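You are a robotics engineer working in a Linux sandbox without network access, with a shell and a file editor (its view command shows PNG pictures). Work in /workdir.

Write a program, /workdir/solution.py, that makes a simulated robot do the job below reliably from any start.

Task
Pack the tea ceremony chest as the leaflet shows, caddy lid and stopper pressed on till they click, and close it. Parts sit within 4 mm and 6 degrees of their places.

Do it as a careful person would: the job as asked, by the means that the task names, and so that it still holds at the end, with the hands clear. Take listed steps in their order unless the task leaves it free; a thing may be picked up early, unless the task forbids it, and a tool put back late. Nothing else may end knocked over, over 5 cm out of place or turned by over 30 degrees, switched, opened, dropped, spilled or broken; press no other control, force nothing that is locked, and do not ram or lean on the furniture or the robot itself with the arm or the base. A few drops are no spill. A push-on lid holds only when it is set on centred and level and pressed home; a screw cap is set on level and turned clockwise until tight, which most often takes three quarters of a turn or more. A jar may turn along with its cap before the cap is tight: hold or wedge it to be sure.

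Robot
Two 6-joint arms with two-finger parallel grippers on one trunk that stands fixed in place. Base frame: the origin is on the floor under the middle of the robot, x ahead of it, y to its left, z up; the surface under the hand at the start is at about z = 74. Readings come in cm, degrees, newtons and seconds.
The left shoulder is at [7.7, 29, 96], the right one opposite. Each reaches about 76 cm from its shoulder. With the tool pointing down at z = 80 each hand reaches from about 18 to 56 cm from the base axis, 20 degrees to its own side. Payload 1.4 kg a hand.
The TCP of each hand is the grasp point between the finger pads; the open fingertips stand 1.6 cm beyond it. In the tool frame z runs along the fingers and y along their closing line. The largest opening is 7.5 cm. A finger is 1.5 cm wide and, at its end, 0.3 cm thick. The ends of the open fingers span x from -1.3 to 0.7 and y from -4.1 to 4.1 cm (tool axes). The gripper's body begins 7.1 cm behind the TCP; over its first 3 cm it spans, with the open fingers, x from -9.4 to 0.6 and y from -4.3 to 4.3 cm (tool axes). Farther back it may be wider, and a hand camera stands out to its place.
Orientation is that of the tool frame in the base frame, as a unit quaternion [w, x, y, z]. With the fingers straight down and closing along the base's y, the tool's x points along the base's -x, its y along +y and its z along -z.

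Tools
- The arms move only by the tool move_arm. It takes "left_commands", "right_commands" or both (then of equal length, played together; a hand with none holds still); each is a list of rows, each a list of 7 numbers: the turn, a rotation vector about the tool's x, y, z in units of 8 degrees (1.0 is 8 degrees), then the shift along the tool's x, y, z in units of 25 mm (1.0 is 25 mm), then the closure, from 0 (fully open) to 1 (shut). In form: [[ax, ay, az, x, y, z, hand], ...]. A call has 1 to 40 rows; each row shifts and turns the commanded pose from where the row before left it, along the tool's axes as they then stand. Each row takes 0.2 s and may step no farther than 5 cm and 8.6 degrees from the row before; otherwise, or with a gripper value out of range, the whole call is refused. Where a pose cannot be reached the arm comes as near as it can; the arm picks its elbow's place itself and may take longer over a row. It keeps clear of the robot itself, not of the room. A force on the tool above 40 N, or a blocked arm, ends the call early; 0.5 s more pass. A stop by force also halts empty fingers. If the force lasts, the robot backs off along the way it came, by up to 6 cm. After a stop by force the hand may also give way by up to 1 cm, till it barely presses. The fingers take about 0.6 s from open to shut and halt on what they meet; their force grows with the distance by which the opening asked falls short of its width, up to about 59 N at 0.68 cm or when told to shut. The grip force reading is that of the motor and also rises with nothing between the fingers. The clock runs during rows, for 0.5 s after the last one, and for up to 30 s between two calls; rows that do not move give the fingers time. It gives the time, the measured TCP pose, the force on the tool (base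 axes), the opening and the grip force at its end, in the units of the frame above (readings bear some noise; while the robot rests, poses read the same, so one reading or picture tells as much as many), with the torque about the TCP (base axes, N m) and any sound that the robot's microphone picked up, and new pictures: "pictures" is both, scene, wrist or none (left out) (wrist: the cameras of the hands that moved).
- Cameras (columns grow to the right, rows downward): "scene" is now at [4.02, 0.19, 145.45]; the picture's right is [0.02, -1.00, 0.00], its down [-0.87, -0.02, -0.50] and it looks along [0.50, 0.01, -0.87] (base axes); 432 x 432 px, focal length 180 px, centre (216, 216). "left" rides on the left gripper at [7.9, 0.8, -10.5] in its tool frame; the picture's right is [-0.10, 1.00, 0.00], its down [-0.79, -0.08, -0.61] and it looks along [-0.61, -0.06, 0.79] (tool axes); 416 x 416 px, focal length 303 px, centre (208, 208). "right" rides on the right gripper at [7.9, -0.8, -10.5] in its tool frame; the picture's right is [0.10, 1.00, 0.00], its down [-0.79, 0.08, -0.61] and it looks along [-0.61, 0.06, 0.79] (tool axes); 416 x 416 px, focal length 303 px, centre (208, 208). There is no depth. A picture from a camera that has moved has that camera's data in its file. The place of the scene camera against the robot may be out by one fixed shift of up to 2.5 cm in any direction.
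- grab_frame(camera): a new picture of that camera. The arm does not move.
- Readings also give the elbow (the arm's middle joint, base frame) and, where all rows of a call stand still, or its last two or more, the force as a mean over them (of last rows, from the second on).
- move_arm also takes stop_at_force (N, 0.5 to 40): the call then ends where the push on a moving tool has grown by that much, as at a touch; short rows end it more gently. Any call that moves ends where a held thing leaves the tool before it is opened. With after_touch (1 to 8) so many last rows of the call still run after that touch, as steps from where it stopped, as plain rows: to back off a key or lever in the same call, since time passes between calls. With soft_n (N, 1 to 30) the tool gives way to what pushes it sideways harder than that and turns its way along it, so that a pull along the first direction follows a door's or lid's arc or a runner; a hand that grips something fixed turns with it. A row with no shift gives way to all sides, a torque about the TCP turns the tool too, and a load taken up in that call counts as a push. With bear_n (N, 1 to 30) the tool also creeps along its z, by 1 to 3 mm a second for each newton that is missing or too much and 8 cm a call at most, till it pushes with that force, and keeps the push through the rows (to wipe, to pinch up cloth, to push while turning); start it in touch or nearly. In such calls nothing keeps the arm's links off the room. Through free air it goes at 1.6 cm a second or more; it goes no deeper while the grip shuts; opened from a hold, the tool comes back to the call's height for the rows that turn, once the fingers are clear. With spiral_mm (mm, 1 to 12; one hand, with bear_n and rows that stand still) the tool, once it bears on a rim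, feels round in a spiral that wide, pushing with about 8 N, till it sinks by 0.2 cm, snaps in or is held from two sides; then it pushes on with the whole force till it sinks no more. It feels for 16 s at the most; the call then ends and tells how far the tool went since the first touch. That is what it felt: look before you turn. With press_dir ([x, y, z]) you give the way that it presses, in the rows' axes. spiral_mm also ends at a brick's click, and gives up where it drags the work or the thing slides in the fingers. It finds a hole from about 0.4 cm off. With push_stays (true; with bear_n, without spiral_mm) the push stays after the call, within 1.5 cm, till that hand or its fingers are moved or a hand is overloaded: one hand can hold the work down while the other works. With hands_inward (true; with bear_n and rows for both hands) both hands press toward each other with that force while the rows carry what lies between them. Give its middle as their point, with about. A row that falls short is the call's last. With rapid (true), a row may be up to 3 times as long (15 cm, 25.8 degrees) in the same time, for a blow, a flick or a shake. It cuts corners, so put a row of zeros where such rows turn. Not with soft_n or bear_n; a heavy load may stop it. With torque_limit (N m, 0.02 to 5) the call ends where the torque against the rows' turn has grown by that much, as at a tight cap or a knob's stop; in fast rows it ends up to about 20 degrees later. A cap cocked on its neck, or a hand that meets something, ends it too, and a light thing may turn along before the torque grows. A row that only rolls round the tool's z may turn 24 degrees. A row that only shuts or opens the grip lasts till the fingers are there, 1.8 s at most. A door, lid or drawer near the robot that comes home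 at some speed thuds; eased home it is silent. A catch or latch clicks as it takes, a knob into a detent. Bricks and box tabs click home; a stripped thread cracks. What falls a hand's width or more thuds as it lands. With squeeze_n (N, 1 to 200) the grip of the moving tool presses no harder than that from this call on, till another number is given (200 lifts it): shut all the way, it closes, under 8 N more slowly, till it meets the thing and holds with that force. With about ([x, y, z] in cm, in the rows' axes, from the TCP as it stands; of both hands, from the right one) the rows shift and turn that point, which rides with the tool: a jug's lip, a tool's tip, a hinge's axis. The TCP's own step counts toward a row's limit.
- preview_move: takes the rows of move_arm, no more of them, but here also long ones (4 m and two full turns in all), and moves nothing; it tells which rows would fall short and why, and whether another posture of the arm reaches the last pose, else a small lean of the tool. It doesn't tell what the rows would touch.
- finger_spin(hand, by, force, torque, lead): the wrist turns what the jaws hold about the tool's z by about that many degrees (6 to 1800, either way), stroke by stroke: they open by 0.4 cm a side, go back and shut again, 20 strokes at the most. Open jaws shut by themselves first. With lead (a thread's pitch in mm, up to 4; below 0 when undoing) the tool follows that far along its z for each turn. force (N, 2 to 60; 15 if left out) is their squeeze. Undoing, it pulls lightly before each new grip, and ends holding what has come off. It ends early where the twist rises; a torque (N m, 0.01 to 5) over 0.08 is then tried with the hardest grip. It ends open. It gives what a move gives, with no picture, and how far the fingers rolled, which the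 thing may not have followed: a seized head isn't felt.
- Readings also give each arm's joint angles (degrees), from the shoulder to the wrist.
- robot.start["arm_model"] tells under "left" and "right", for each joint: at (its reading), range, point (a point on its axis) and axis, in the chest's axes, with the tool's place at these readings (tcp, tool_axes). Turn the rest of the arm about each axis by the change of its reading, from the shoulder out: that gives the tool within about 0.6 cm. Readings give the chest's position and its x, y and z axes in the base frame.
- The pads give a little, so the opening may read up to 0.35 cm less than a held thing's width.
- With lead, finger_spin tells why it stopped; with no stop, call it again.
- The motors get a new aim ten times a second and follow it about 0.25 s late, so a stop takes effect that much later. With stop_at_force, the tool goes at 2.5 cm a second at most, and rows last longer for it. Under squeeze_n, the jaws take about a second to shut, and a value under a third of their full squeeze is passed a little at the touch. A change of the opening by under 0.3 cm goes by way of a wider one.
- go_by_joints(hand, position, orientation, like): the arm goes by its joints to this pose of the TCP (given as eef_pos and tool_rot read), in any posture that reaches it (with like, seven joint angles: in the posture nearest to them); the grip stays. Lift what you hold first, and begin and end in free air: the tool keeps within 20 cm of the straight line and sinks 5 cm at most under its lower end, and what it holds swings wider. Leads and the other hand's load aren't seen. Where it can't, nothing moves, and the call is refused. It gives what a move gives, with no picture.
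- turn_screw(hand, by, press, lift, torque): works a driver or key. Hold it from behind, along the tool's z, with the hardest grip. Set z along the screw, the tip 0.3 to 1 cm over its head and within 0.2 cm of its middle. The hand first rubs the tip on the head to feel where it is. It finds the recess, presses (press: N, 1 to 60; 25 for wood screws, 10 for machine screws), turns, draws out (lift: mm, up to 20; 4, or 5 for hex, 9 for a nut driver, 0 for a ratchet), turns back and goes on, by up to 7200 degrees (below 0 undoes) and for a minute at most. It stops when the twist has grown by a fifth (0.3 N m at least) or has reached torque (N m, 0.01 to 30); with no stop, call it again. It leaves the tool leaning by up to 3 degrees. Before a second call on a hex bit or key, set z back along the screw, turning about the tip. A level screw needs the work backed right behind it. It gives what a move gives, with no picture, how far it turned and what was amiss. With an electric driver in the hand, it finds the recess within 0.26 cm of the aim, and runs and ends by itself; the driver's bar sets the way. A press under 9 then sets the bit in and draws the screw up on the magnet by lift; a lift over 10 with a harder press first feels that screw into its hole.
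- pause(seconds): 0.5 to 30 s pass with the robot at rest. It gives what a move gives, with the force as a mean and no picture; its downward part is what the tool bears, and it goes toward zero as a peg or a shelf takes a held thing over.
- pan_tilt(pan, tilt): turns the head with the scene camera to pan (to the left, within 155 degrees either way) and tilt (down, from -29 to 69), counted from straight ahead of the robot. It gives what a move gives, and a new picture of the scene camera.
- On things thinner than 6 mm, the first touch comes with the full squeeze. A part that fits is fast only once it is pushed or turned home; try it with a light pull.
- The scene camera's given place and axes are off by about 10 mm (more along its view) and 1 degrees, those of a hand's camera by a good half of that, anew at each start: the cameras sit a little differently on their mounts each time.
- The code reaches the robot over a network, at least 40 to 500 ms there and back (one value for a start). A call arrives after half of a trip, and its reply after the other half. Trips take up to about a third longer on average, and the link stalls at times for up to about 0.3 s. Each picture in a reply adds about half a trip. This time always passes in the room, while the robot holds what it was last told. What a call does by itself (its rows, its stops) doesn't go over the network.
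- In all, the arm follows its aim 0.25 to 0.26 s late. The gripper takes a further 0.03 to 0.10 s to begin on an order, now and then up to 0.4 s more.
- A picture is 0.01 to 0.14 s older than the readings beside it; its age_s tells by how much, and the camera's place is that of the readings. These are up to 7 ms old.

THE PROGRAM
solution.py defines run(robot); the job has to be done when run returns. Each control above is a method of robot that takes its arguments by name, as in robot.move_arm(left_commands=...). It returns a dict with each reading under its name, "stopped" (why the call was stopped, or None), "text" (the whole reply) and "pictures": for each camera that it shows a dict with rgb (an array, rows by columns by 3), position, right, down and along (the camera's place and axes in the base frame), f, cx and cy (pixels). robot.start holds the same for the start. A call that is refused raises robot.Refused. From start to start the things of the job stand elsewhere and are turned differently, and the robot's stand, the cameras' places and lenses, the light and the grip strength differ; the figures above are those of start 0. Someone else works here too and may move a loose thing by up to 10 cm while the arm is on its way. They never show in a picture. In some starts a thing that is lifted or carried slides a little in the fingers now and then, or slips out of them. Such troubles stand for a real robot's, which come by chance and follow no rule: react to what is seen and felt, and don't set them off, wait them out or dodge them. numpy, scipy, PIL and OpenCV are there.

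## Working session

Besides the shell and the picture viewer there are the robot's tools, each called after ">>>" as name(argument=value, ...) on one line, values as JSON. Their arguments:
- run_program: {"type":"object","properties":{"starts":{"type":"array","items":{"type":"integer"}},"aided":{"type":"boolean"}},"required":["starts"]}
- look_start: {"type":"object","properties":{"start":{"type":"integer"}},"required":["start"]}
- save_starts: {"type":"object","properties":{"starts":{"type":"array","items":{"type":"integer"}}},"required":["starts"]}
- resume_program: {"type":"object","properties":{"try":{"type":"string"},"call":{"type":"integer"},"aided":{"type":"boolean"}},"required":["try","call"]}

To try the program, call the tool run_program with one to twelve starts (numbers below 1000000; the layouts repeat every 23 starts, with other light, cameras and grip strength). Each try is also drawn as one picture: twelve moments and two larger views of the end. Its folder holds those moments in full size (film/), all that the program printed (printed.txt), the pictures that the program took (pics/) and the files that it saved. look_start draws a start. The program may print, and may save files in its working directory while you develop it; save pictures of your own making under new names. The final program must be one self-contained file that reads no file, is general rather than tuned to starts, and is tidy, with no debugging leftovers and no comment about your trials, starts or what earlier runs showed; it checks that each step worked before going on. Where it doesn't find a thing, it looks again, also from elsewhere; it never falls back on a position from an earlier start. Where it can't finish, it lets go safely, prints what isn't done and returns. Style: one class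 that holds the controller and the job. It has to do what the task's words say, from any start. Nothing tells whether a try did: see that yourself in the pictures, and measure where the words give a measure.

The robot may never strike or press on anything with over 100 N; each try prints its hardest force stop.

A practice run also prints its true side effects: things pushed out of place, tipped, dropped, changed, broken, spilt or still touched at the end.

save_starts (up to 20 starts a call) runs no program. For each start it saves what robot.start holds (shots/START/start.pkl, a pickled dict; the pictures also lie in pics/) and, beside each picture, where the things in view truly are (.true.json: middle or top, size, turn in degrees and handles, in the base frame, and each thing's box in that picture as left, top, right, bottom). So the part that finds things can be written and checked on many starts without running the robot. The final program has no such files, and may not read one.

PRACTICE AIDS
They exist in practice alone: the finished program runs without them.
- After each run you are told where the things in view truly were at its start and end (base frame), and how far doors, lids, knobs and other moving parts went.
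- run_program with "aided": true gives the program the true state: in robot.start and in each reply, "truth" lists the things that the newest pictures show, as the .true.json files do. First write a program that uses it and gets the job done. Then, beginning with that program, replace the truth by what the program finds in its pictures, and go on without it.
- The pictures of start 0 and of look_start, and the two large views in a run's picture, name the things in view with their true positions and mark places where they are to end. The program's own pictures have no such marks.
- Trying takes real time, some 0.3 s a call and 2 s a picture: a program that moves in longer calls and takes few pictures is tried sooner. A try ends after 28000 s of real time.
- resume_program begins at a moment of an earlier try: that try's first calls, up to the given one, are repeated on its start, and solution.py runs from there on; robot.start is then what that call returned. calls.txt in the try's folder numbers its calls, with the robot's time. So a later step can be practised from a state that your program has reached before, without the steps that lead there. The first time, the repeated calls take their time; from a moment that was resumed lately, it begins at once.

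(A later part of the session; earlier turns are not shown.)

View /workdir/tmp/m.png

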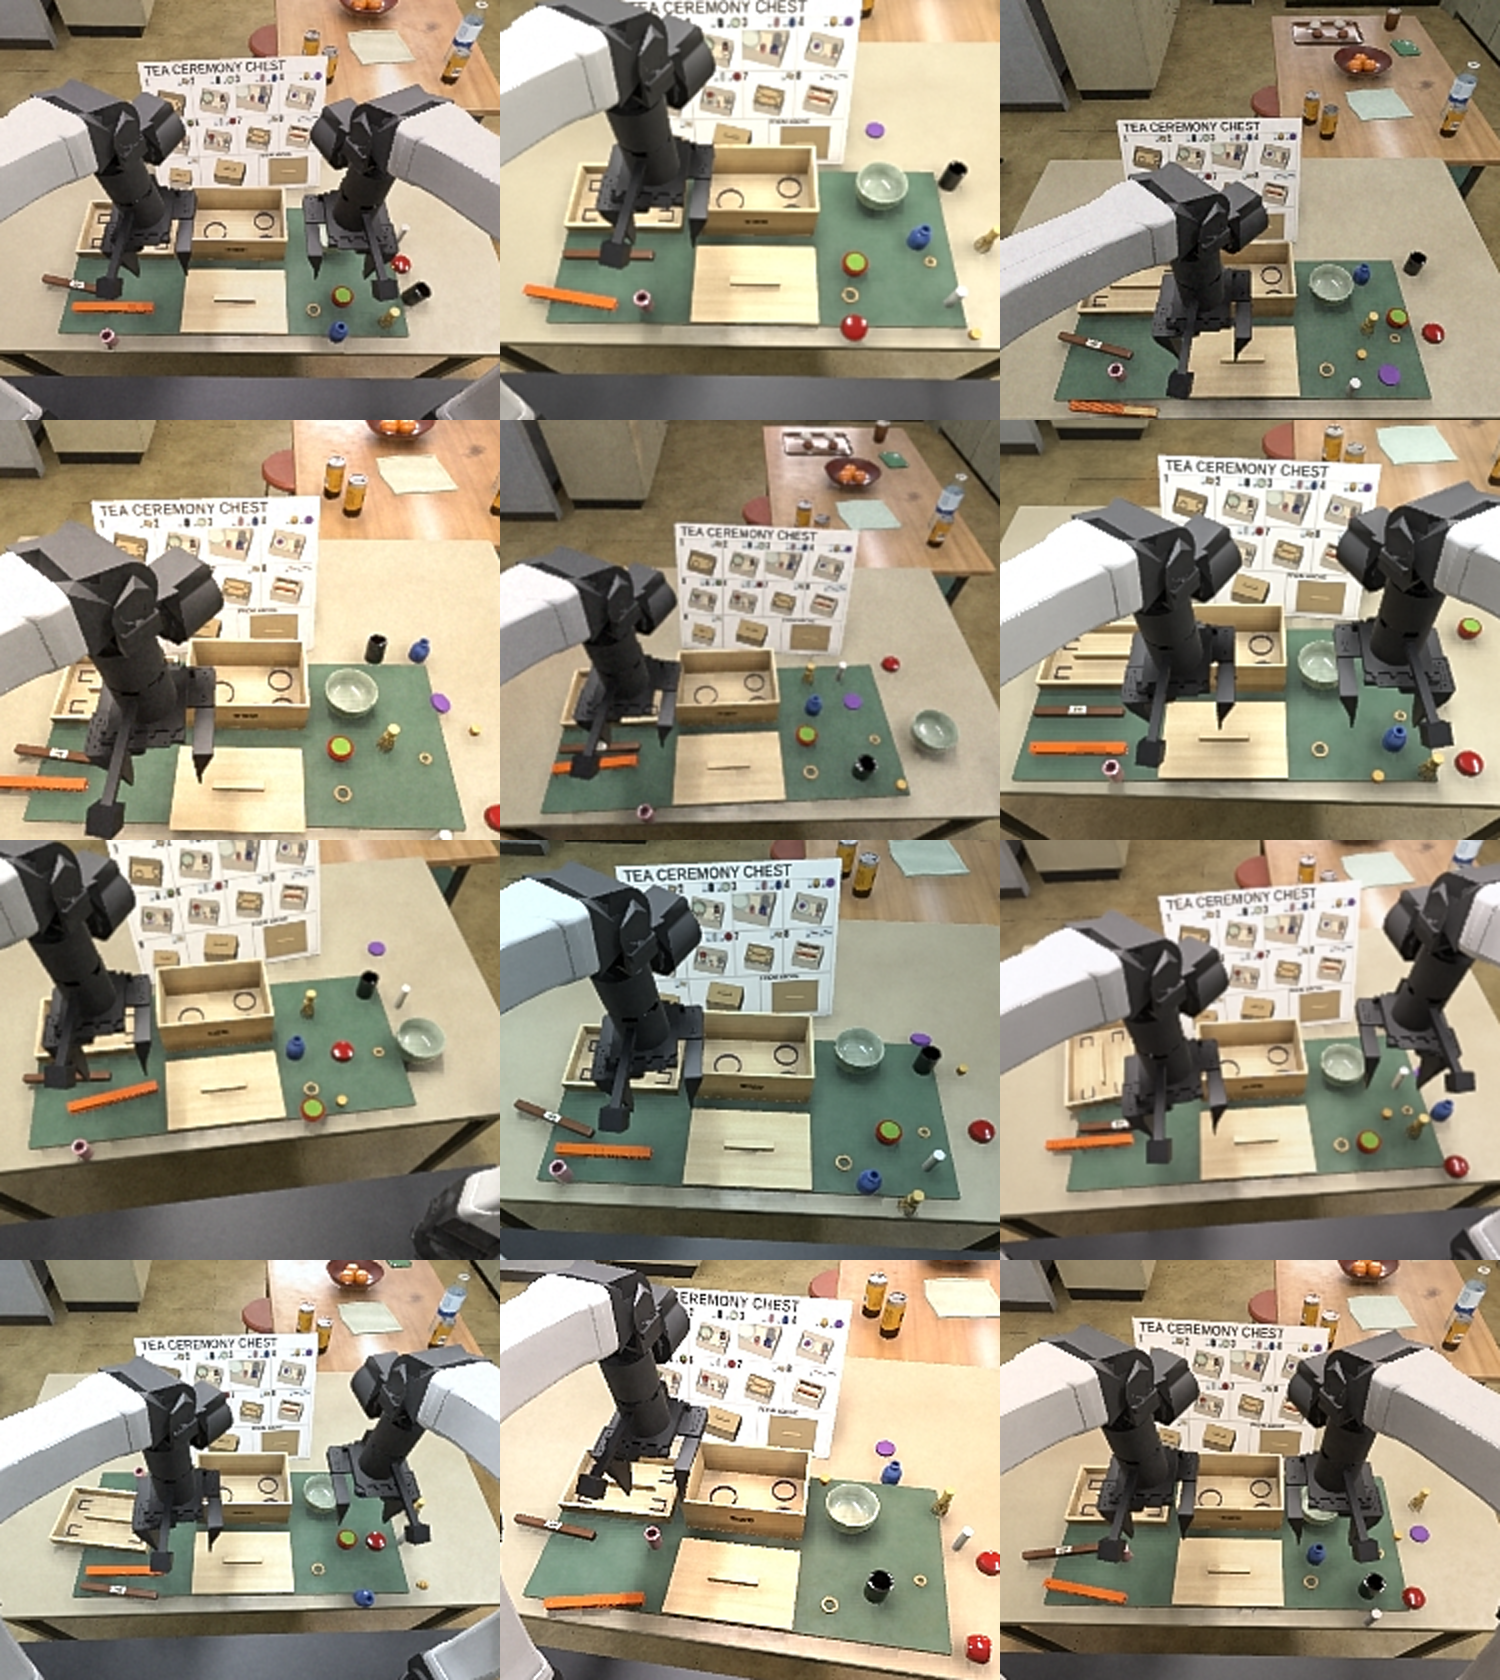

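```bash
cd /workdir; cat > solution.py <<'E'
import numpy as np, pickle
from scipy.spatial.transform import Rotation as Rot
def q2R(q): return Rot.from_quat([q[1],q[2],q[3],q[0]]).as_matrix()
DOWN=np.diag([-1.,1,-1])
def Rz(a): return Rot.from_euler('z',a,degrees=True).as_matrix()
def Ry(a): return Rot.from_euler('y',a,degrees=True).as_matrix()
def run(robot):
    st=robot.start
    cmd={h:[np.array(st[h+'_eef_pos']),q2R(st[h+'_tool_rot'])] for h in ('left','right')}
    def go(h,p,R,g=0,**k):
        p0,R0=cmd[h]; p=np.array(p,float)
        rv=Rot.from_matrix(R0.T@R).as_rotvec()
        n=int(max(1,np.ceil(np.linalg.norm(p-p0)/3),np.ceil(np.degrees(np.linalg.norm(rv))/7)))
        rows=[];Rc=R0
        for i in range(n):
            rows.append([*(np.degrees(rv)/n/8),*(Rc.T@(p-p0)/n/2.5),g]); Rc=Rc@Rot.from_rotvec(rv/n).as_matrix()
        r=robot.move_arm(**{h+'_commands':[[float(x) for x in w] for w in rows]},**k)
        cmd[h]=[p,R]
        print(h,'cmd',p,'got',r[h+'_eef_pos'],'rot err',np.round(np.degrees(Rot.from_matrix(R.T@q2R(r[h+'_tool_rot'])).as_rotvec()),1),r[h+'_joint angles'],r[h+'_wrist_force'],r['stopped'])
        return r
    r=go('right',[28,-45,100],DOWN); print(r['text']); print(r.keys())
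    for z,x in ((106,62),(97,57)):
      for y in (21,12,3,-5):
        r=go('left',[x,y,z],Ry(-40)@DOWN,pictures='wrist')
    print(r['text'])
    go('left',[40,10,100],DOWN,pictures='wrist')
    go('left',[28,45,100],DOWN,pictures='scene')
    print(dir(robot))
E
```

```text
(no output)
```

>>> run_program(starts=[0])

```text
start 0: the program ran to its end; ended at 20 s after 11 calls; force stops 0; side effects: none; picture: runs/004_start0/film.png
truly, at the start (base frame, cm): tea chest middle [53.0, 2.0, 79.3], turned -90.0 degrees; matcha bowl middle [50.7, -19.8, 77.8], turned -92.0 degrees; purple pad middle [61.2, -28.2, 75.4], turned -44.0 degrees; red caddy middle [35.5, -21.2, 76.6], turned -111.0 degrees; black tube middle [36.3, -37.4, 76.9], turned 83.0 degrees; bamboo whisk middle [30.2, -30.0, 78.4], turned -21.0 degrees; blue sweets jar middle [27.6, -19.4, 77.5], turned 174.0 degrees; pink holder middle [26.1, 27.4, 76.0], turned -70.0 degrees; linen roll middle [52.1, -37.2, 77.0], turned 94.0 degrees; upper tier middle [53.0, 27.2, 76.6], turned -90.0 degrees; scoop case middle [38.1, 36.6, 75.8], turned 78.0 degrees; folded hand fan middle [33.0, 28.0, 75.8], turned -90.0 degrees; chest lid middle [35.0, 2.0, 76.3], turned -90.0 degrees; caddy lid middle [44.8, -36.5, 75.6], turned 123.0 degrees; straw stopper middle [63.8, -33.7, 75.1], turned -162.0 degrees; green work board middle [44.5, 2.0, 74.9], turned -90.0 degrees
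truly, at the end (base frame, cm): tea chest middle [53.0, 2.0, 79.3], turned -90.0 degrees; matcha bowl middle [50.7, -19.8, 77.8], turned -92.0 degrees; purple pad middle [61.2, -28.2, 75.4], turned -44.0 degrees; red caddy middle [35.5, -21.2, 76.6], turned -111.0 degrees; black tube middle [36.3, -37.4, 76.9], turned 83.0 degrees; bamboo whisk middle [30.2, -30.0, 78.4], turned -21.0 degrees; blue sweets jar middle [27.6, -19.4, 77.5], turned 174.0 degrees; pink holder middle [26.1, 27.4, 76.0], turned -70.0 degrees; linen roll middle [52.1, -37.2, 77.0], turned 94.0 degrees; upper tier middle [53.0, 27.2, 76.6], turned -90.0 degrees; scoop case middle [38.1, 36.6, 75.8], turned 78.0 degrees; folded hand fan middle [33.0, 28.0, 75.8], turned -90.0 degrees; chest lid middle [35.0, 2.0, 76.3], turned -90.0 degrees; caddy lid middle [44.8, -36.5, 75.6], turned 123.0 degrees; straw stopper middle [63.8, -33.7, 75.1], turned -162.0 degrees
 cmd [ 62.  12. 106.] got [57.78, 19.49, 103.47] rot err [-0.2  7.5  0.5] [12.8, 52.7, 0.0, 16.8, 78.7, 97.0, 10.4] [3.0, -0.5, -0.3] None
left cmd [ 62.   3. 106.] got [58.4, 18.21, 105.66] rot err [0.9 2.8 0.2] [14.2, 51.4, 0.0, 15.8, 76.3, 97.7, 11.1] [1.0, 0.5, 0.8] None
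left cmd [ 62.  -5. 106.] got [58.15, 17.34, 106.34] rot err [ 1.   1.8 -0.1] [15.2, 50.1, 0.0, 17.0, 75.5, 98.2, 12.2] [-3.6, 1.6, 0.1] None
left cmd [57. 21. 97.] got [51.55, 43.03, 95.31] rot err [ 0.2  6.2 -0.8] [-18.2, 24.6, 0.0, 84.1, 38.9, 79.8, -14.5] [-4.3, -1.8, -2.5] None
left cmd [57. 12. 97.] got [52.35, 34.25, 95.6] rot err [0.8 5.3 0.3] [-6.3, 21.0, 0.0, 89.0, 35.5, 85.6, -5.5] [3.0, 1.4, 0.9] None
left cmd [57.  3. 97.] got [52.13, 25.25, 95.6] rot err [0.6 5.4 0.4] [6.5, 20.6, 0.0, 89.6, 35.3, 93.1, 4.9] [-0.8, 0.8, -0.4] None
left cmd [57. -5. 97.] got [52.24, 17.29, 96.34] rot err [0.8 3.9 0.2] [17.4, 23.4, 0.0, 84.4, 37.1, 99.4, 13.9] [-6.3, 2.4, -2.9] None
clock: 15.3
left_eef_pos: [52.24, 17.29, 96.34]
left_tool_rot: [0.31, 0.004, 0.951, -0.006]
left_wrist_force: [-6.3, 2.4, -2.9]
left_moment: [-0.03, -0.09, -0.07]
left_grip_width: 7.5
left_finger_force: 0.1
left_joint angles: [17.4, 23.4, 0.0, 84.4, 37.1, 99.4, 13.9]
left_elbow: [17.88, 26.31, 120.2]
right_eef_pos: [27.97, -44.88, 99.89]
right_tool_rot: [0.003, 0.002, 1.0, -0.003]
right_wrist_force: [-2.1, 1.3, -0.1]
right_moment: [-0.05, -0.05, -0.04]
right_grip_width: 7.5
right_finger_force: 0.1
right_joint angles: [-29.3, 6.4, 0.0, 93.5, 79.7, 90.2, -29.1]
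right_elbow: [10.3, -32.4, 122.22]
left joints allow a turn about the tool's z of: [130.0, -100.0]
chest position: [0.03, -0.0, 96.0]
chest axes: [[1.0, 0.0, 0.0], [0.0, 1.0, 0.0], [0.0, 0.0, 1.0]]
head pan, tilt: [1.3, 60.3]
left cmd [ 40.  10. 100.] got [35.67, 32.35, 99.86] rot err [-0.1  4.9 -0.1] [-3.8, 20.1, 0.0, 77.6, 87.2, 90.4, -3.6] [-4.6, -0.9, -3.9] None
left cmd [ 28.  45. 100.] got [28.87, 51.75, 100.74] rot err [-0.1  3.4 -0.2] [-37.6, 20.0, 0.0, 75.4, 87.2, 92.1, -37.3] [-2.9, -2.2, -2.5] None
['Refused', '__class__', '__delattr__', '__dict__', '__dir__', '__doc__', '__eq__', '__firstlineno__', '__format__', '__ge__', '__getattr__', '__getattribute__', '__getstate__', '__gt__', '__hash__', '__init__', '__init_subclass__', '__le__', '__lt__', '__module__', '__ne__', '__new__', '__reduce__', '__reduce_ex__', '__repr__', '__setattr__', '__sizeof__', '__static_attributes__', '__str__', '__subclasshook__', '__weakref__', '_answer', '_n', 'start']
```

```bash
cd /workdir; ls runs/004_start0 runs/004_start0/*; head -c 2500 runs/004_start0/printed.txt; cat runs/004_start0/calls.txt | cut -c1-400
```

```text
runs/004_start0/calls.txt
runs/004_start0/film.png
runs/004_start0/printed.txt
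runs/004_start0/solution.py

runs/004_start0:
calls.txt
film
film.png
pics
printed.txt
solution.py

runs/004_start0/film:
00_0s.png
01_0s.png
02_5s.png
03_5s.png
04_11s.png
05_11s.png
06_18s.png
07_18s.png
08_20s.png
09_20s.png
10_20s.png
11_20s.png

runs/004_start0/pics:
000_left.json
000_left.png
000_right.json
000_right.png
000_scene.json
000_scene.png
002_left.json
002_left.png
004_left.json
004_left.png
005_left.json
005_left.png
006_left.json
006_left.png
007_left.json
007_left.png
009_left.json
009_left.png
010_left.json
010_left.png
011_left.json
011_left.png
012_left.json
012_left.png
014_scene.json
014_scene.png
right cmd [ 28. -45. 100.] got [27.91, -44.78, 99.85] rot err [ 0.3 -0.1  0.1] [-29.2, 6.3, 0.0, 93.7, 79.7, 90.2, -29.1] [-4.2, 3.3, -3.2] None
clock: 2.6
left_eef_pos: [29.78, 14.03, 99.23]
left_tool_rot: [-0.011, 0.003, 1.0, 0.003]
left_wrist_force: [-1.6, 0.0, -0.2]
left_moment: [0.0, -0.01, 0.01]
left_grip_width: 7.5
left_finger_force: 0.1
left_joint angles: [29.4, 12.6, 0.0, 87.9, 80.8, 89.6, 29.0]
left_elbow: [12.82, 26.22, 121.8]
right_eef_pos: [27.91, -44.78, 99.85]
right_tool_rot: [0.001, 0.001, 1.0, -0.003]
right_wrist_force: [-4.2, 3.3, -3.2]
right_moment: [-0.08, -0.01, 0.0]
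right_grip_width: 7.5
right_finger_force: 0.0
right_joint angles: [-29.2, 6.3, 0.0, 93.7, 79.7, 90.2, -29.1]
right_elbow: [10.3, -32.4, 122.22]
right joints allow a turn about the tool's z of: [160.0, -90.0]
chest position: [0.03, -0.0, 96.0]
chest axes: [[1.0, 0.0, 0.0], [0.0, 1.0, 0.0], [0.0, 0.0, 1.0]]
head pan, tilt: [1.3, 60.3]
dict_keys(['stopped', 'text', 'clock', 'left_eef_pos', 'left_tool_rot', 'left_wrist_force', 'left_moment', 'left_grip_width', 'left_finger_force', 'left_joint angles', 'left_elbow', 'right_eef_pos', 'right_tool_rot', 'right_wrist_force', 'right_moment', 'right_grip_width', 'right_finger_force', 'right_joint angles', 'right_elbow', "right joints allow a turn about the tool's z of", 'chest position', 'chest axes', 'head pan, tilt', 'pictures'])
left cmd [ 62.  21. 106.] got [57.75, 20.01, 104.76] rot err [ 0.2  6.  -0.1] [12.1, 50.2, 0.0, 19.1, 77.3, 96.5, 10.2] [-3.2, 0.6, -1.7] None
left cmd [ 62.  12. 106.] got [57.78, 19.49, 103.47] rot err [-0.2  7.5  0.5] [12.8, 52.7, 0.0, 16.8, 78.7, 97.0, 10.4] [3.0, -0.5, -0.3] None
left cmd [ 62.   3. 106.] got [58.4, 18.21, 105.66] rot err [0.9 2.8 0.2] [14.2, 51.4, 0.0, 15.8, 76.3, 97.7, 11.1] [1.0, 0.5, 0.8] None
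left cmd [ 62.  -5. 106.] got [58.15, 17.34, 106.34] rot err [ 1.   1.8 -0.1] [15.2, 50.1, 0.0, 17.0, 75.5, 98.2, 12.2] [-3.6, 1.6, 0.1] None
left cmd [57. 21. 97.] got [51.55, 43.03, 95.31] rot err [ 0.2  6.2 -0.8] [-18.2, 24.6, 0.0, 84.1, 38.9, 79.8, -14.5] [-4.3, -1.8, -2.5] None
left cmd [57. 12. 97.] got [52.35, 34.25, 95.6] rot err [0.8 5.3 0.3] [-6.3, 21.0, 0.0, 89.0, 35.5, 85.6, -5.5] [3.0, 1.4, 0.9] None
left cmd [57.  3. 97.] got [52.13, 25.25, 95.6] rot err [0.6 5.4 0.4] [6.5, 20.6, 0.0, 89.6, 35.3, 93.1, 4.9] [-0.8, 0.8, -0.4] None
left cmd [57. -5. 97.] got [52.24, 17.29, 96.34] rot err [0.8 3.9 0.2] [17.4, 23.4, 0.0, 84.4, 37.1, 99.4, 13.9] [-6.3, 2.4, -2.9] None
clock: 15.3
le1 2.6 s move_arm
2 5.5 s move_arm
3 6.4 s move_arm
4 7.4 s move_arm
5 8.3 s move_arm
6 11.1 s move_arm
7 12.4 s move_arm
8 13.9 s move_arm
9 15.3 s move_arm
10 17.7 s move_arm
11 20.0 s move_arm
```

View /workdir/runs/004_start0/film.png

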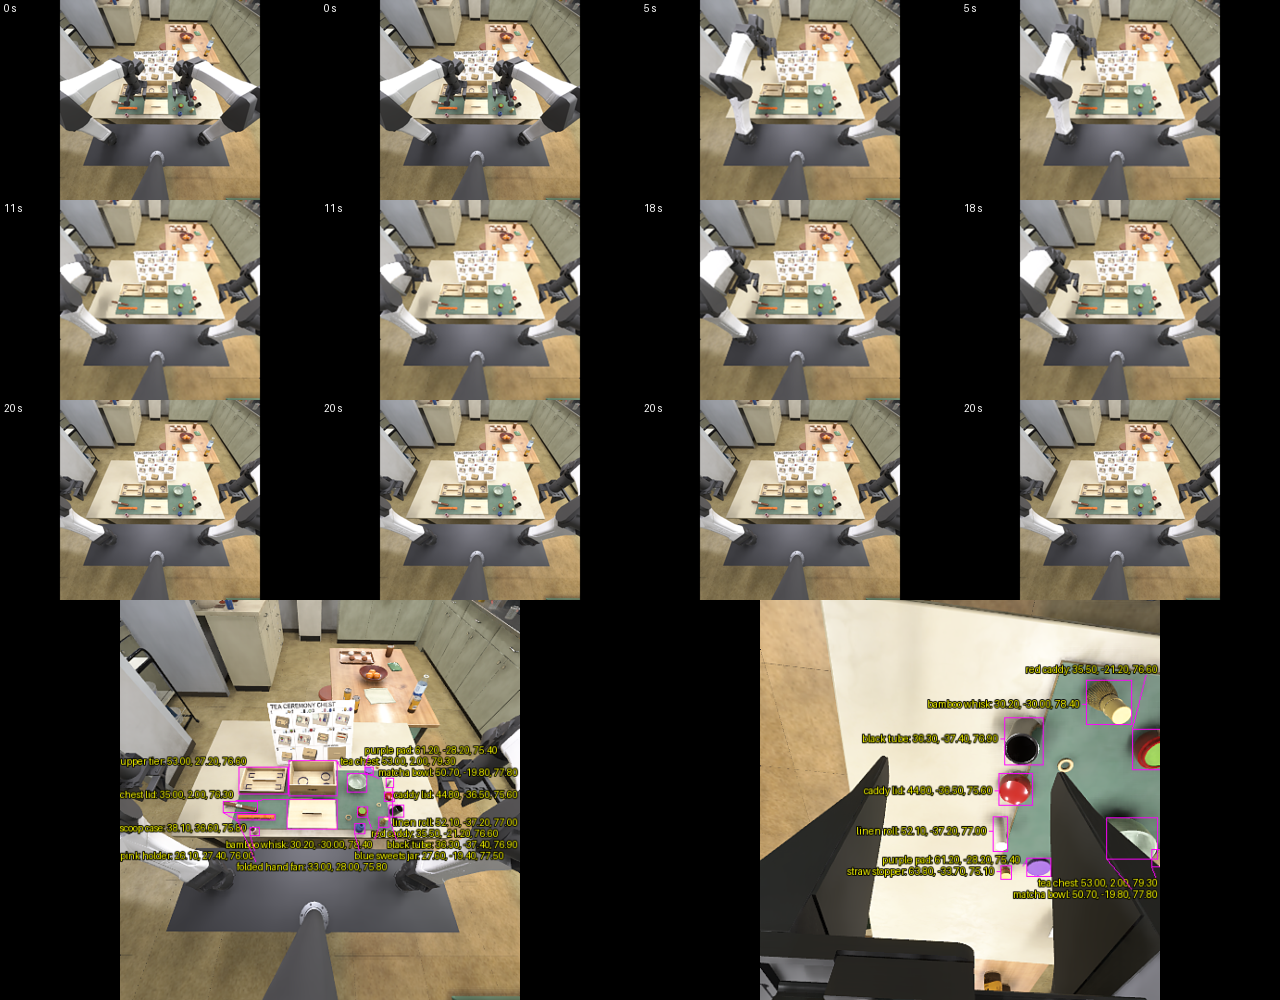

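```bash
cd /workdir; cat > tools/grid.py <<'E'
import sys,cv2,numpy as np,argparse
a=argparse.ArgumentParser(); a.add_argument('f',nargs='+'); a.add_argument('-s',type=float,default=1); a.add_argument('-c',type=int,default=3); a.add_argument('-r',action='store_true'); a.add_argument('-o',default='tmp/m.png'); a.add_argument('--crop',type=int,nargs=4)
a=a.parse_args()
ims=[]
for f in a.f:
    im=cv2.imread(f)
    if a.crop: x0,y0,x1,y1=a.crop; im=im[y0:y1,x0:x1]
    if a.r: im=im[::-1,::-1]
    im=cv2.resize(im,None,fx=a.s,fy=a.s,interpolation=cv2.INTER_CUBIC if a.s>1 else cv2.INTER_AREA)
    cv2.putText(im,f.split('/')[-1][:-4],(3,12),0,0.45,(255,0,255),1)
    ims.append(im)
H=max(i.shape[0] for i in ims);W=max(i.shape[1] for i in ims)
c=min(a.c,len(ims));n=-(-len(ims)//c)
m=np.zeros((H*n,W*c,3),np.uint8)
for k,i in enumerate(ims): m[k//c*H:k//c*H+i.shape[0],k%c*W:k%c*W+i.shape[1]]=i
cv2.imwrite(a.o,m)
E
python3 tools/grid.py runs/004_start0/pics/{002,005,010,011}_left.png -r -s 1.8 -c 2
```

```text
(no output)
```

View /workdir/tmp/m.png

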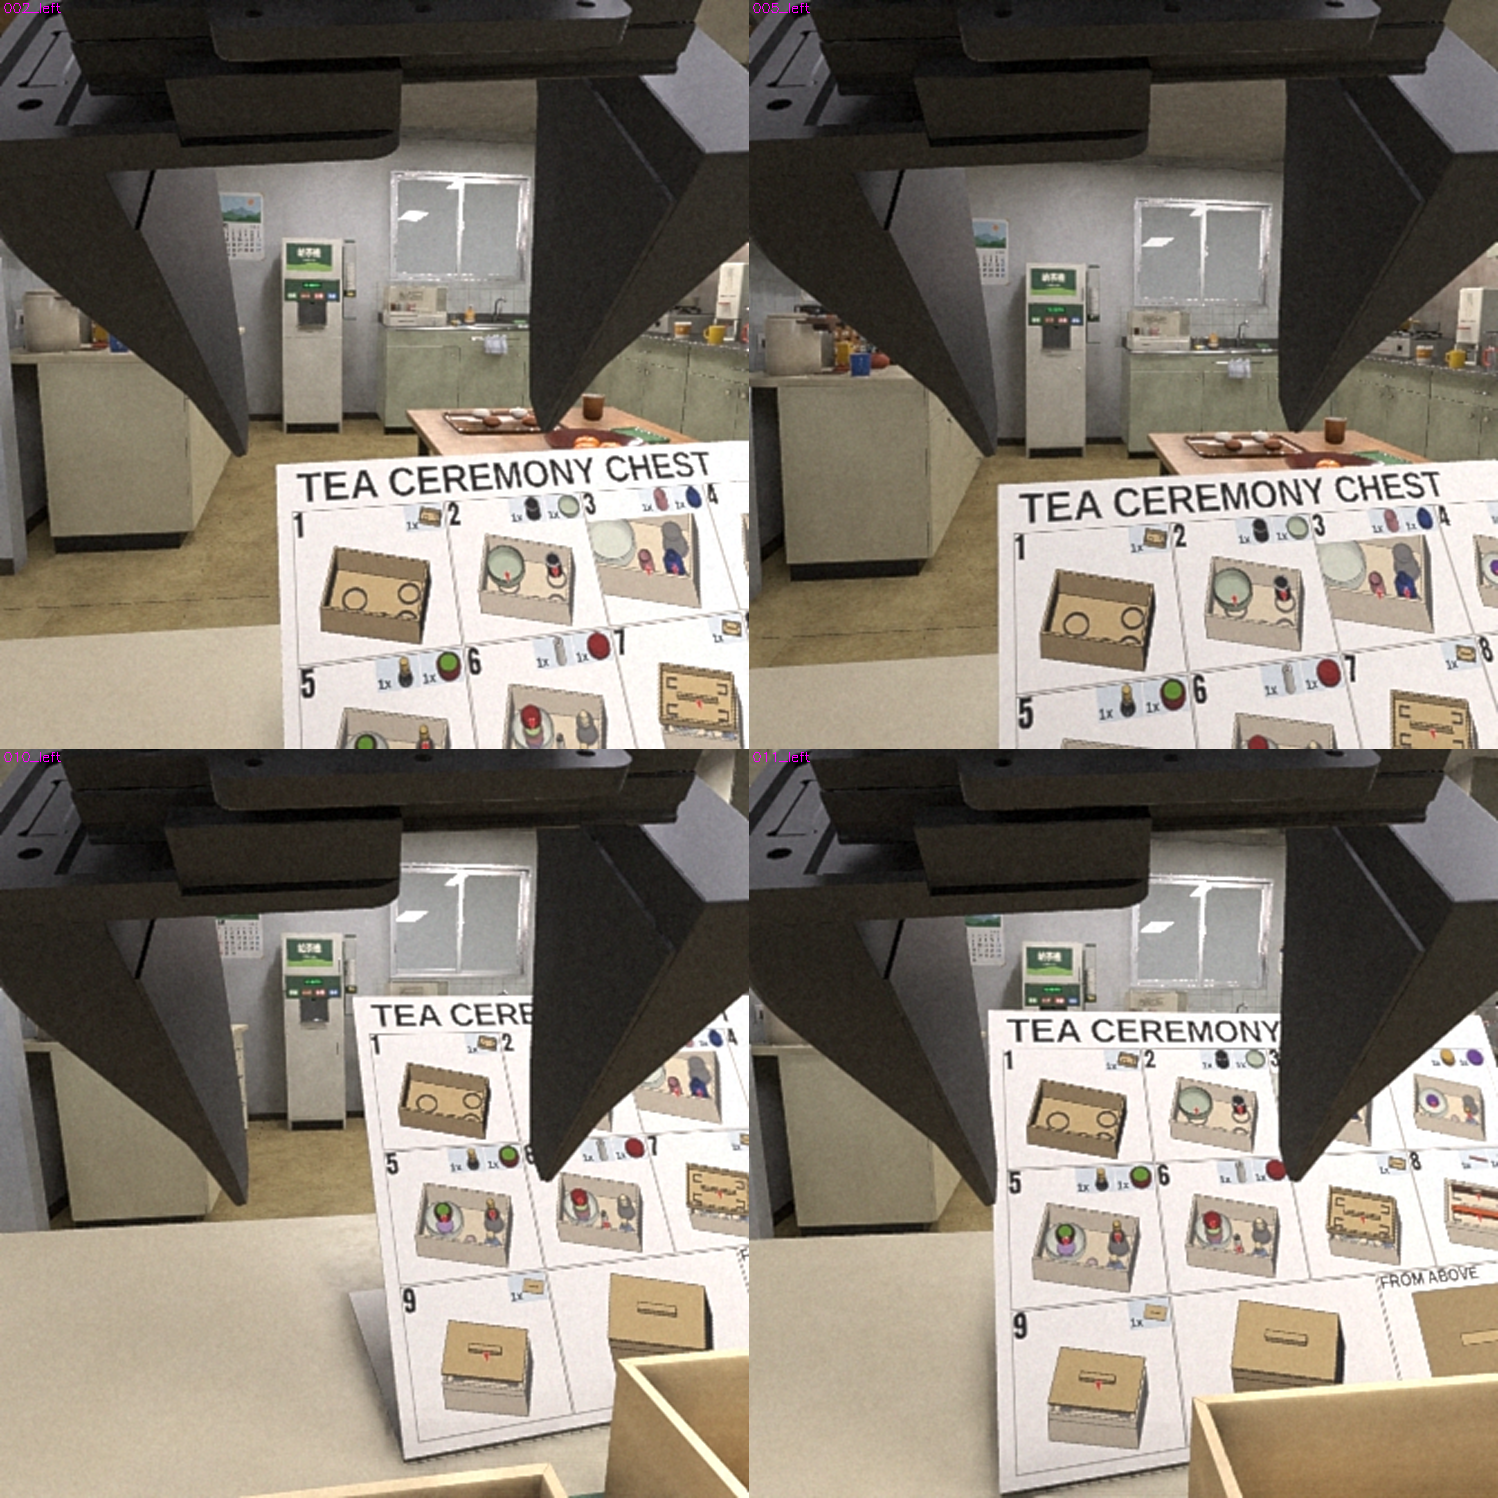

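```bash
cd /workdir; cat > tools/kin0.py <<'E'
import pickle,numpy as np
from scipy.spatial.transform import Rotation as Rot
np.set_printoptions(precision=3,suppress=True,linewidth=150)
for s in (0,1,5):
  d=pickle.load(open(f'shots/{s}/start.pkl','rb'))
  for h in ('left','right'):
    m=d['arm_model'][h]
    # bring to zero configuration
    P=np.array(m['point']);A=np.array(m['axis']);q=np.radians(m['at'])
    R=np.eye(3);t=np.zeros(3);P0=[];A0=[]
    for i in range(7):
        if i==2: continue
        P0.append(R@P[i]+t);A0.append(R@A[i])
        r=Rot.from_rotvec(-q[i]*A[i]/np.linalg.norm(A[i])).as_matrix()
        t=R@(P[i]-r@P[i])+t;R=R@r
    print(s,h);print(np.hstack([P0,A0]));print(R@m['tcp']+t);print(R@np.array(m['tool_axes']).T)
    q_=d[h+'_tool_rot'];Rt=Rot.from_quat([*q_[1:],q_[0]]).as_matrix()
    p=d['pictures'][h]
    print('cam',Rt.T@(p['position']-d[h+'_eef_pos']),Rt.T@p['right'],Rt.T@p['down'],Rt.T@p['along'],p['f'],d['pictures']['scene']['f'])
E
python3 tools/kin0.py
```

```text
0 left
[[ 6.    30.    -4.09   0.     0.    -1.   ]
 [ 7.997 30.001  0.     0.     1.     0.   ]
 [ 8.001 30.    26.4    0.     1.    -0.   ]
 [ 1.995 29.995 50.897  0.     1.    -0.   ]
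 [-1.953 30.001 58.297 -1.     0.    -0.   ]
 [ 1.994 26.467 58.298  0.     1.    -0.   ]]
[ 6.388 13.37  58.303]
[[ 1. -0. -0.]
 [-0. -0. -1.]
 [ 0.  1.  0.]]
cam [  8.02    0.837 -10.571] [-0.098  0.995  0.   ] [-0.788 -0.077 -0.61 ] [-0.608 -0.06   0.792] 302.9 180.5
0 right
[[  6.    -30.     -4.09    0.      0.      1.   ]
 [  8.004 -29.995   0.      0.      1.      0.   ]
 [  8.002 -30.     26.398   0.      1.      0.   ]
 [  1.992 -29.996  50.899   0.      1.      0.   ]
 [ -1.954 -29.999  58.303   1.     -0.      0.   ]
 [  1.999 -26.473  58.307   0.      1.      0.   ]]
[  6.394 -13.368  58.305]
[[ 1.  0.  0.]
 [ 0.  0.  1.]
 [ 0. -1.  0.]]
cam [  7.929  -0.795 -10.464] [ 0.098  0.995 -0.001] [-0.788  0.077 -0.611] [-0.608  0.061  0.792] 302.9 180.5
1 left
[[ 6.    30.    -4.09   0.     0.    -1.   ]
 [ 8.002 29.999  0.     0.     1.     0.   ]
 [ 8.001 29.997 26.403  0.     1.     0.   ]
 [ 2.002 29.995 50.901  0.     1.    -0.   ]
 [-1.948 30.007 58.304 -1.     0.    -0.   ]
 [ 2.001 26.48  58.298  0.     1.     0.   ]]
[ 6.406 13.377 58.298]
[[ 1. -0. -0.]
 [-0. -0. -1.]
 [ 0.  1. -0.]]
cam [  7.793   0.741 -10.539] [-0.097  0.995  0.002] [-0.787 -0.076 -0.612] [-0.609 -0.061  0.791] 302.9 208.5
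1 right
[[  6.    -30.     -4.09    0.      0.      1.   ]
 [  8.003 -30.001   0.     -0.      1.      0.   ]
 [  7.999 -30.001  26.399  -0.      1.     -0.   ]
 [  1.995 -29.995  50.895  -0.      1.      0.   ]
 [ -1.953 -30.     58.294   1.      0.      0.   ]
 [  1.992 -26.469  58.291  -0.      1.     -0.   ]]
[  6.399 -13.374  58.293]
[[ 1.  0. -0.]
 [ 0.  0.  1.]
 [ 0. -1. -0.]]
cam [  7.898  -0.784 -10.459] [0.098 0.995 0.001] [-0.786  0.077 -0.613] [-0.61   0.059  0.79 ] 302.9 208.5
5 left
[[ 6.    30.    -4.09   0.     0.    -1.   ]
 [ 8.005 29.997  0.    -0.     1.     0.   ]
 [ 7.998 29.999 26.401 -0.     1.    -0.   ]
 [ 1.998 29.992 50.904 -0.     1.     0.   ]
 [-1.958 29.997 58.309 -1.    -0.     0.   ]
 [ 1.996 26.47  58.316 -0.     1.    -0.   ]]
[ 6.403 13.367 58.318]
[[ 1.  0.  0.]
 [ 0.  0. -1.]
 [-0.  1.  0.]]
cam [  7.799   0.672 -10.537] [-0.099  0.995  0.002] [-0.787 -0.077 -0.612] [-0.609 -0.062  0.791] 302.9 218.4
5 right
[[  6.    -30.     -4.09    0.      0.      1.   ]
 [  8.005 -29.997  -0.     -0.      1.      0.   ]
 [  8.002 -30.001  26.402  -0.      1.      0.   ]
 [  2.002 -29.994  50.896  -0.      1.      0.   ]
 [ -1.954 -30.002  58.299   1.      0.     -0.   ]
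 [  2.    -26.473  58.299  -0.      1.      0.   ]]
[  6.4   -13.37   58.293]
[[ 1. -0. -0.]
 [ 0.  0.  1.]
 [-0. -1.  0.]]
cam [  7.87  -0.73 -10.47] [0.095 0.995 0.002] [-0.788  0.076 -0.611] [-0.608  0.057  0.792] 302.9 218.4
```

```bash
cd /workdir; mkdir -p src; cat > tools/kin.py <<'E'
import numpy as np
from scipy.spatial.transform import Rotation as Rot
np.set_printoptions(precision=2,suppress=True,linewidth=170)
LO=np.array([-148,-88,2,-88,2,-118.]);HI=np.array([173,118,175,88,178,118.])
DOWN=np.diag([-1.,1,-1])
def rot(ax,deg): return Rot.from_rotvec(np.radians(deg)*np.array(ax,float)).as_matrix()
def Rz(a): return rot((0,0,1),a)
def Ry(a): return rot((0,1,0),a)
def Rx(a): return rot((1,0,0),a)
def q2R(q): return Rot.from_quat([q[1],q[2],q[3],q[0]]).as_matrix()
def toolR(head,pitch,roll=0): return Rz(head)@Rx(roll)@Ry(-pitch)@DOWN
def geom(s):
    P=np.array([[6,30*s,96],[8,30*s,96],[8,30*s,122.4],[2,30*s,146.9],[2,30*s,154.3],[2,30*s,154.3]],float)
    A=np.array([[0,0,-s],[0,1,0],[0,1,0],[0,1,0],[-s,0,0],[0,1,0]],float)
    return P,A,np.array([6.4,13.37*s,154.3]),np.array([[1,0,0],[0,0,-s],[0,s,0]],float)
def fk(s,q,full=False):
    P,A,p0,R0=geom(s);R=np.eye(3);t=np.zeros(3);Ps=[];As=[]
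    for i in range(6):
        Ps.append(R@P[i]+t);As.append(R@A[i])
        r=rot(A[i],q[i]);t=R@(P[i]-r@P[i])+t;R=R@r
    if full: return R@p0+t,R@R0,np.array(Ps),np.array(As)
    return R@p0+t,R@R0
def ik(s,p,R):
    W=p-4.4*R[:,0]-16.63*R[:,2]-np.array([6,30*s,96])
    az=np.arctan2(W[1],W[0]);c,sn=np.cos(az),np.sin(az)
    M=np.array([[c,sn,0],[-sn,c,0],[0,0,1]])@R
    z=M[:,2]
    q6=np.arccos(np.clip(-s*z[1],-1,1))
    phi=np.arctan2(z[0],z[2])
    ax=np.array([np.cos(phi),0,-np.sin(phi)])
    q7=np.arctan2(s*ax@M[:,1],ax@M[:,0])
    u=np.hypot(W[0],W[1])-2-7.4*np.sin(phi);v=W[2]-7.4*np.cos(phi)
    a,b=26.4,np.hypot(6,24.5)
    ce=(u*u+v*v-a*a-b*b)/(2*a*b)
    if abs(ce)>1: return None
    e=np.arccos(ce);q2=np.arctan2(u,v)-np.arctan2(b*np.sin(e),a+b*np.cos(e))
    q4=e+np.arctan2(6,24.5)
    q5=(phi-q2-q4+np.pi)%(2*np.pi)-np.pi
    return np.degrees([-s*az,q2,q4,q5,q6,q7])
def ok(q,m=2): return q is not None and (q>LO+m).all() and (q<HI-m).all()
if __name__=='__main__':
    for s in (1,-1):
        for q in ([29.4,12.6,87.9,80.8,89.6,29],[-20,40,50,30,50,-100]):
            print(fk(s,q)[0],ik(s,*fk(s,q)))
    print('pitch', list(range(-90,71,10)))
    for head in range(0,181,10):
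        row=[]
        for pitch in range(-90,71,10):
            best=0
            for r in np.arange(80,20,-.5):
                q=ik(-1,np.array([6+r,-30,78.]),toolR(head,pitch))
                if ok(q) and q[2]>25: best=r;break
            row.append(best)
        print(f'{head:4d}',' '.join(f'{x:4.1f}' for x in row))
E
python3 tools/kin.py
cat > tools/layouts.py <<'E'
import json,pickle,glob,numpy as np,os
def truth(s):
    T={}
    for k in (s%23,s%23+23):
      for c in ['scene','left','right']:
        f=f'/workdir/shots/{k}/pics/000_{c}.true.json'
        if os.path.exists(f):
          for t in json.load(open(f))['things']: T[t['name']]=t
    return T
SH={'tea chest':'chest','matcha bowl':'bowl','purple pad':'pad','red caddy':'caddy','black tube':'tube','bamboo whisk':'whisk','blue sweets jar':'jar','pink holder':'holder','linen roll':'linen','upper tier':'tier','scoop case':'case','folded hand fan':'fan','chest lid':'lid','caddy lid':'cap','straw stopper':'stopper'}
if __name__=='__main__':
  for s in range(23):
    T=truth(s);o=f'{s:2d} '
    for n,k in SH.items():
        if n not in T: o+=k+':?  ';continue
        c=T[n]['centre'];dl=np.hypot(c[0]-6,c[1]-30);dr=np.hypot(c[0]-6,c[1]+30)
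        if k=='chest': o+=f'chest{c[0]:.0f},{c[1]:.0f} L{dl:.0f} R{dr:.0f} '
        else: o+=f"{k}:{min(dl,dr):.0f}"+(f"/T{T[n]['tilt']}" if T[n]['tilt'] else '')+' '
    print(o)
E
python3 tools/layouts.py
```

```text
[29.77 14.03 99.28] [29.4 12.6 87.9 80.8 89.6 29. ]
[ 68.38  44.86 111.42] [ -20.   40.   50.   30.   50. -100.]
[ 29.77 -14.03  99.28] [29.4 12.6 87.9 80.8 89.6 29. ]
[ 68.38 -44.86 111.42] [ -20.   40.   50.   30.   50. -100.]
pitch [-90, -80, -70, -60, -50, -40, -30, -20, -10, 0, 10, 20, 30, 40, 50, 60, 70]
   0  0.0  0.0  0.0  0.0 24.0 29.0 34.5 39.5 44.5 48.5 52.5 57.0 61.0 65.0 68.5 71.5 74.0
  10  0.0  0.0  0.0  0.0 24.5 29.5 34.5 39.5 44.5 48.5 52.5 57.0 61.0 65.0 68.5 71.5 73.5
  20  0.0  0.0  0.0  0.0 25.0 30.0 35.0 40.0 45.0 48.5 52.5 56.5 60.5 64.5 68.0 70.5 73.0
  30  0.0  0.0  0.0 21.5 26.0 31.0 36.5 41.0 45.5 49.0 52.5 56.5 60.0 63.5 66.5 69.5 71.5
  40  0.0  0.0  0.0 23.0 28.0 33.0 38.0 42.5 46.0 49.5 52.5 56.0 59.0 62.0 65.0 67.5 69.5
  50  0.0  0.0  0.0 25.0 30.5 35.5 40.0 44.0 47.0 50.0 52.5 55.5 58.0 60.5 63.0 65.0 67.0
  60  0.0  0.0 22.5 28.0 33.5 38.5 42.5 45.5 48.0 50.5 52.5 55.0 56.5 58.5 60.5 62.0 63.5
  70  0.0  0.0 26.0 32.0 37.5 42.0 45.0 47.5 49.5 51.0 52.5 54.0 55.5 56.5 57.0 58.0 58.5
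  80  0.0 23.0 31.0 38.0 42.5 46.0 48.0 49.5 50.5 52.0 52.5 53.5 54.0 54.0 53.5 53.0 51.5
  90  0.0 28.0 38.5 45.0 48.0 49.5 50.5 51.5 52.0 52.5 52.5 52.5 52.0 51.5 50.5  0.0  0.0
 100 21.5 38.5 49.0 51.0 52.5 53.0 53.5 54.0 53.5 53.5 52.5 52.0 50.5 48.5  0.0  0.0  0.0
 110 25.0 57.0 56.5 57.0 57.0 57.0 56.5 56.0 55.0 54.0 53.0 51.0  0.0  0.0  0.0  0.0  0.0
 120 28.5 40.0 48.0 57.0 61.5 60.5 59.5 58.0 56.5 55.0  0.0  0.0  0.0  0.0  0.0  0.0  0.0
 130 23.5 29.5 33.0 36.0 38.5 39.0 37.5 33.5 26.0  0.0  0.0  0.0  0.0  0.0  0.0  0.0  0.0
 140 20.5 24.0 26.0 27.0 27.5 26.5 24.5 20.5  0.0  0.0  0.0  0.0  0.0  0.0  0.0  0.0  0.0
 150  0.0  0.0 21.5  0.0  0.0  0.0  0.0  0.0  0.0  0.0  0.0  0.0  0.0  0.0  0.0  0.0  0.0
 160  0.0  0.0  0.0  0.0  0.0  0.0  0.0  0.0  0.0  0.0  0.0  0.0  0.0  0.0  0.0  0.0  0.0
 170  0.0  0.0  0.0  0.0  0.0  0.0  0.0  0.0  0.0  0.0  0.0  0.0  0.0  0.0  0.0  0.0  0.0
 180  0.0  0.0  0.0  0.0  0.0  0.0  0.0  0.0  0.0  0.0  0.0  0.0  0.0  0.0  0.0  0.0  0.0
 0 chest53,2 L55 R57 bowl:46 pad:55 caddy:31 tube:31/T16 whisk:24 jar:24 holder:20 linen:47 tier:47 case:33 fan:27 lid:40 cap:39/T16 stopper:58 
 1 chest53,2 L55 R57 bowl:49 pad:68 caddy:35 tube:54 whisk:40 jar:38 holder:26 linen:26 tier:47 case:35 fan:26 lid:40 cap:26/T22 stopper:21 
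 2 chest53,2 L55 R57 bowl:47 pad:26 caddy:38 tube:54 whisk:36 jar:50 holder:26 linen:25 tier:47 case:33 fan:20/T90 lid:40 cap:37 stopper:31 
 3 chest53,2 L55 R57 bowl:47 pad:46/T21 caddy:38 tube:58/T16 whisk:37 jar:59 holder:21 linen:19 tier:47 case:34 fan:29 lid:39 cap:26 stopper:41 
 4 chest53,5 L53 R58 bowl:37 pad:45 caddy:39 tube:28 whisk:53 jar:45 holder:22 linen:52 tier:46 case:33 fan:29 lid:39 cap:57 stopper:24 
 5 chest57,10 L55 R65 bowl:52 pad:52 caddy:61 tube:43/T21 whisk:28 jar:35 holder:26 linen:49 tier:51 case:39 fan:31 lid:39 cap:30 stopper:29 
 6 chest58,-3 L62 R59 bowl:41 pad:70 caddy:29 tube:55 whisk:51 jar:43 holder:25 linen:53 tier:53 case:40 fan:37 lid:43 cap:40 stopper:29 
 7 chest53,2 L55 R57 bowl:51 pad:57/T20 caddy:33 tube:49 whisk:20 jar:26 holder:23 linen:27 tier:47 case:34 fan:27 lid:40 cap:37 stopper:50 
 8 chest53,-3 L57 R54 bowl:45 pad:45 caddy:27 tube:61/T90 whisk:29 jar:35 holder:48 linen:41 tier:51 case:35 fan:31 lid:40 cap:24/T13 stopper:33 
 9 chest53,-2 L57 R54 bowl:46 pad:48 caddy:34 tube:53 whisk:44 jar:19/T21 holder:?  linen:35 tier:40 case:23 fan:28 lid:40 cap:33 stopper:26/T90 
10 chest53,12 L50 R63 bowl:51 pad:68 caddy:23/T80 tube:35 whisk:50 jar:59 holder:35 linen:43 tier:47 case:40 fan:22 lid:34 cap:40 stopper:61 
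11 chest53,2 L55 R57 bowl:46 pad:41 caddy:57/T22 tube:26 whisk:49 jar:36 holder:33 linen:20 tier:47 case:34 fan:24 lid:40 cap:25/T19 stopper:38 
12 chest58,-14 L68 R54 bowl:50 pad:56 caddy:37 tube:68/T90 whisk:43/T95 jar:49 holder:27 linen:29 tier:56 case:46 fan:37 lid:37 cap:44 stopper:36 
13 chest53,2 L55 R57 bowl:47 pad:56 caddy:44 tube:58/T17 whisk:32 jar:30 holder:34 linen:22 tier:47 case:35/T7 fan:25 lid:40 cap:43 stopper:32 
14 chest58,-8 L64 R56 bowl:50 pad:31/T24 caddy:40 tube:67/T90 whisk:27 jar:38 holder:46 linen:39 tier:54 case:41 fan:28/T6 lid:40 cap:62 stopper:60 
15 chest58,7 L57 R64 bowl:53 pad:49 caddy:42 tube:29/T16 whisk:67/T95 jar:42/T90 holder:33 linen:59 tier:52 case:43/T7 fan:32 lid:41 cap:29/T20 stopper:34 
16 chest58,-3 L62 R59 bowl:55 pad:56 caddy:42 tube:41 whisk:33 jar:31 holder:44 linen:51 tier:53 case:40 fan:32 lid:43 cap:63/T14 stopper:51 
17 chest58,7 L57 R64 bowl:53 pad:58 caddy:44 tube:28 whisk:56 jar:31/T23 holder:25/T90 linen:29/T90 tier:52 case:40 fan:32 lid:41 cap:34 stopper:49 
18 chest53,-3 L57 R54 bowl:46 pad:56 caddy:36 tube:27 whisk:41 jar:26 holder:22 linen:40 tier:48 case:37 fan:32 lid:40 cap:63 stopper:31 
19 chest53,2 L55 R57 bowl:55 pad:51 caddy:28 tube:30 whisk:20 jar:51 holder:23 linen:42 tier:47 case:35 fan:27 lid:40 cap:44 stopper:45 
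20 chest57,-3 L61 R58 bowl:50 pad:45 caddy:37 tube:33 whisk:31 jar:64/T90 holder:27 linen:47/T90 tier:52 case:40 fan:36 lid:43 cap:39 stopper:28 
21 chest58,-3 L62 R59 bowl:63 pad:51 caddy:41 tube:50 whisk:40 jar:28 holder:28 linen:57 tier:53 case:40 fan:35 lid:43 cap:58 stopper:37 
22 chest58,7 L57 R64 bowl:44 pad:53 caddy:45 tube:?  whisk:34 jar:28 holder:41 linen:63 tier:52 case:40 fan:33 lid:41 cap:62/T24 stopper:36 
```

```bash
cd /workdir; sed -i '/^if __name__/,$d' tools/kin.py; cat > tools/dev.py <<'E'
import pickle
S={'left':1,'right':-1}
class Dev:
    def __init__(s,robot):
        s.robot=robot;s.r=robot.start;s.log=[('start',None,robot.start)]
        s.cmd={h:s.pose(h) for h in S};s.g={h:0. for h in S}
    def pose(s,h): return np.array(s.r[h+'_eef_pos']),q2R(s.r[h+'_tool_rot'])
    def go(s,h,p,R,g=None,tag='',hold=0,step=3,quiet=False,**k):
        if g is not None: s.g[h]=g
        p0,R0=s.cmd[h]; p=np.array(p,float)
        rv=Rot.from_matrix(R0.T@R).as_rotvec()
        n=int(max(1,np.ceil(np.linalg.norm(p-p0)/step),np.ceil(np.degrees(np.linalg.norm(rv))/7)))
        rows=[];Rc=R0
        for i in range(n):
            rows.append([*(np.degrees(rv)/n/8),*(Rc.T@(p-p0)/n/2.5),s.g[h]]); Rc=Rc@Rot.from_rotvec(rv/n).as_matrix()
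            if not ok(ik(S[h],p0+(p-p0)*(i+1)/n,Rc),0): print('UNREACH',tag,h,p,i,n,ik(S[h],p0+(p-p0)*(i+1)/n,Rc));return
        rows+=[[0]*6+[s.g[h]]]*hold
        k.setdefault('pictures','none')
        r=s.r=s.robot.move_arm(**{h+'_commands':[[float(x) for x in w] for w in rows]},**k)
        s.cmd[h]=(p,R);s.log.append((tag,(h,p,R),r))
        if not quiet: print(len(s.log)-1,tag,h,'cmd',p,'err',s.pose(h)[0]-p,np.degrees(Rot.from_matrix(R.T@s.pose(h)[1]).as_rotvec()),'dq',np.delete(r[h+'_joint angles'],2)-ik(S[h],p,R),r[h+'_wrist_force'],r[h+'_grip_width'],r['stopped'] or '')
        return r
    def grab(s,c,tag=''):
        r=s.robot.grab_frame(camera=c);s.log.append((tag,None,{**s.r,**r}));return r
    def save(s): pickle.dump(s.log,open('log.pkl','wb'))
E
cat > src/e1.py <<'E'
def run(robot):
    d=Dev(robot)
    d.go('right',[28,-45,100],DOWN)
    d.go('left',[50,20,100],toolR(0,25))
    for p,hd,pt in (([66,22,104],0,55),([66,12,102],-10,58),([65,20,95],0,45),([64,10,95],-10,48),([60,12,90],-5,40)):
        d.go('left',p,toolR(hd,pt),pictures='wrist',tag='leaf')
    d.go('left',[45,20,98],toolR(0,15))
    d.go('left',[28,45,100],DOWN)
    d.go('right',[45,-20,98],toolR(0,15))
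    for p,hd,pt in (([64,-6,102],12,58),([61,2,101],22,58),([63,-6,95],12,48),([60,2,95],22,48),([58,-6,90],12,40)):
        d.go('right',p,toolR(hd,pt),pictures='wrist',tag='leaf')
    d.go('right',[45,-20,98],toolR(0,15))
    d.go('right',[28,-45,100],DOWN)
    print(d.grab('scene').keys())
    d.save()
E
cat tools/kin.py tools/dev.py src/e1.py > solution.py
```

```text
(no output)
```

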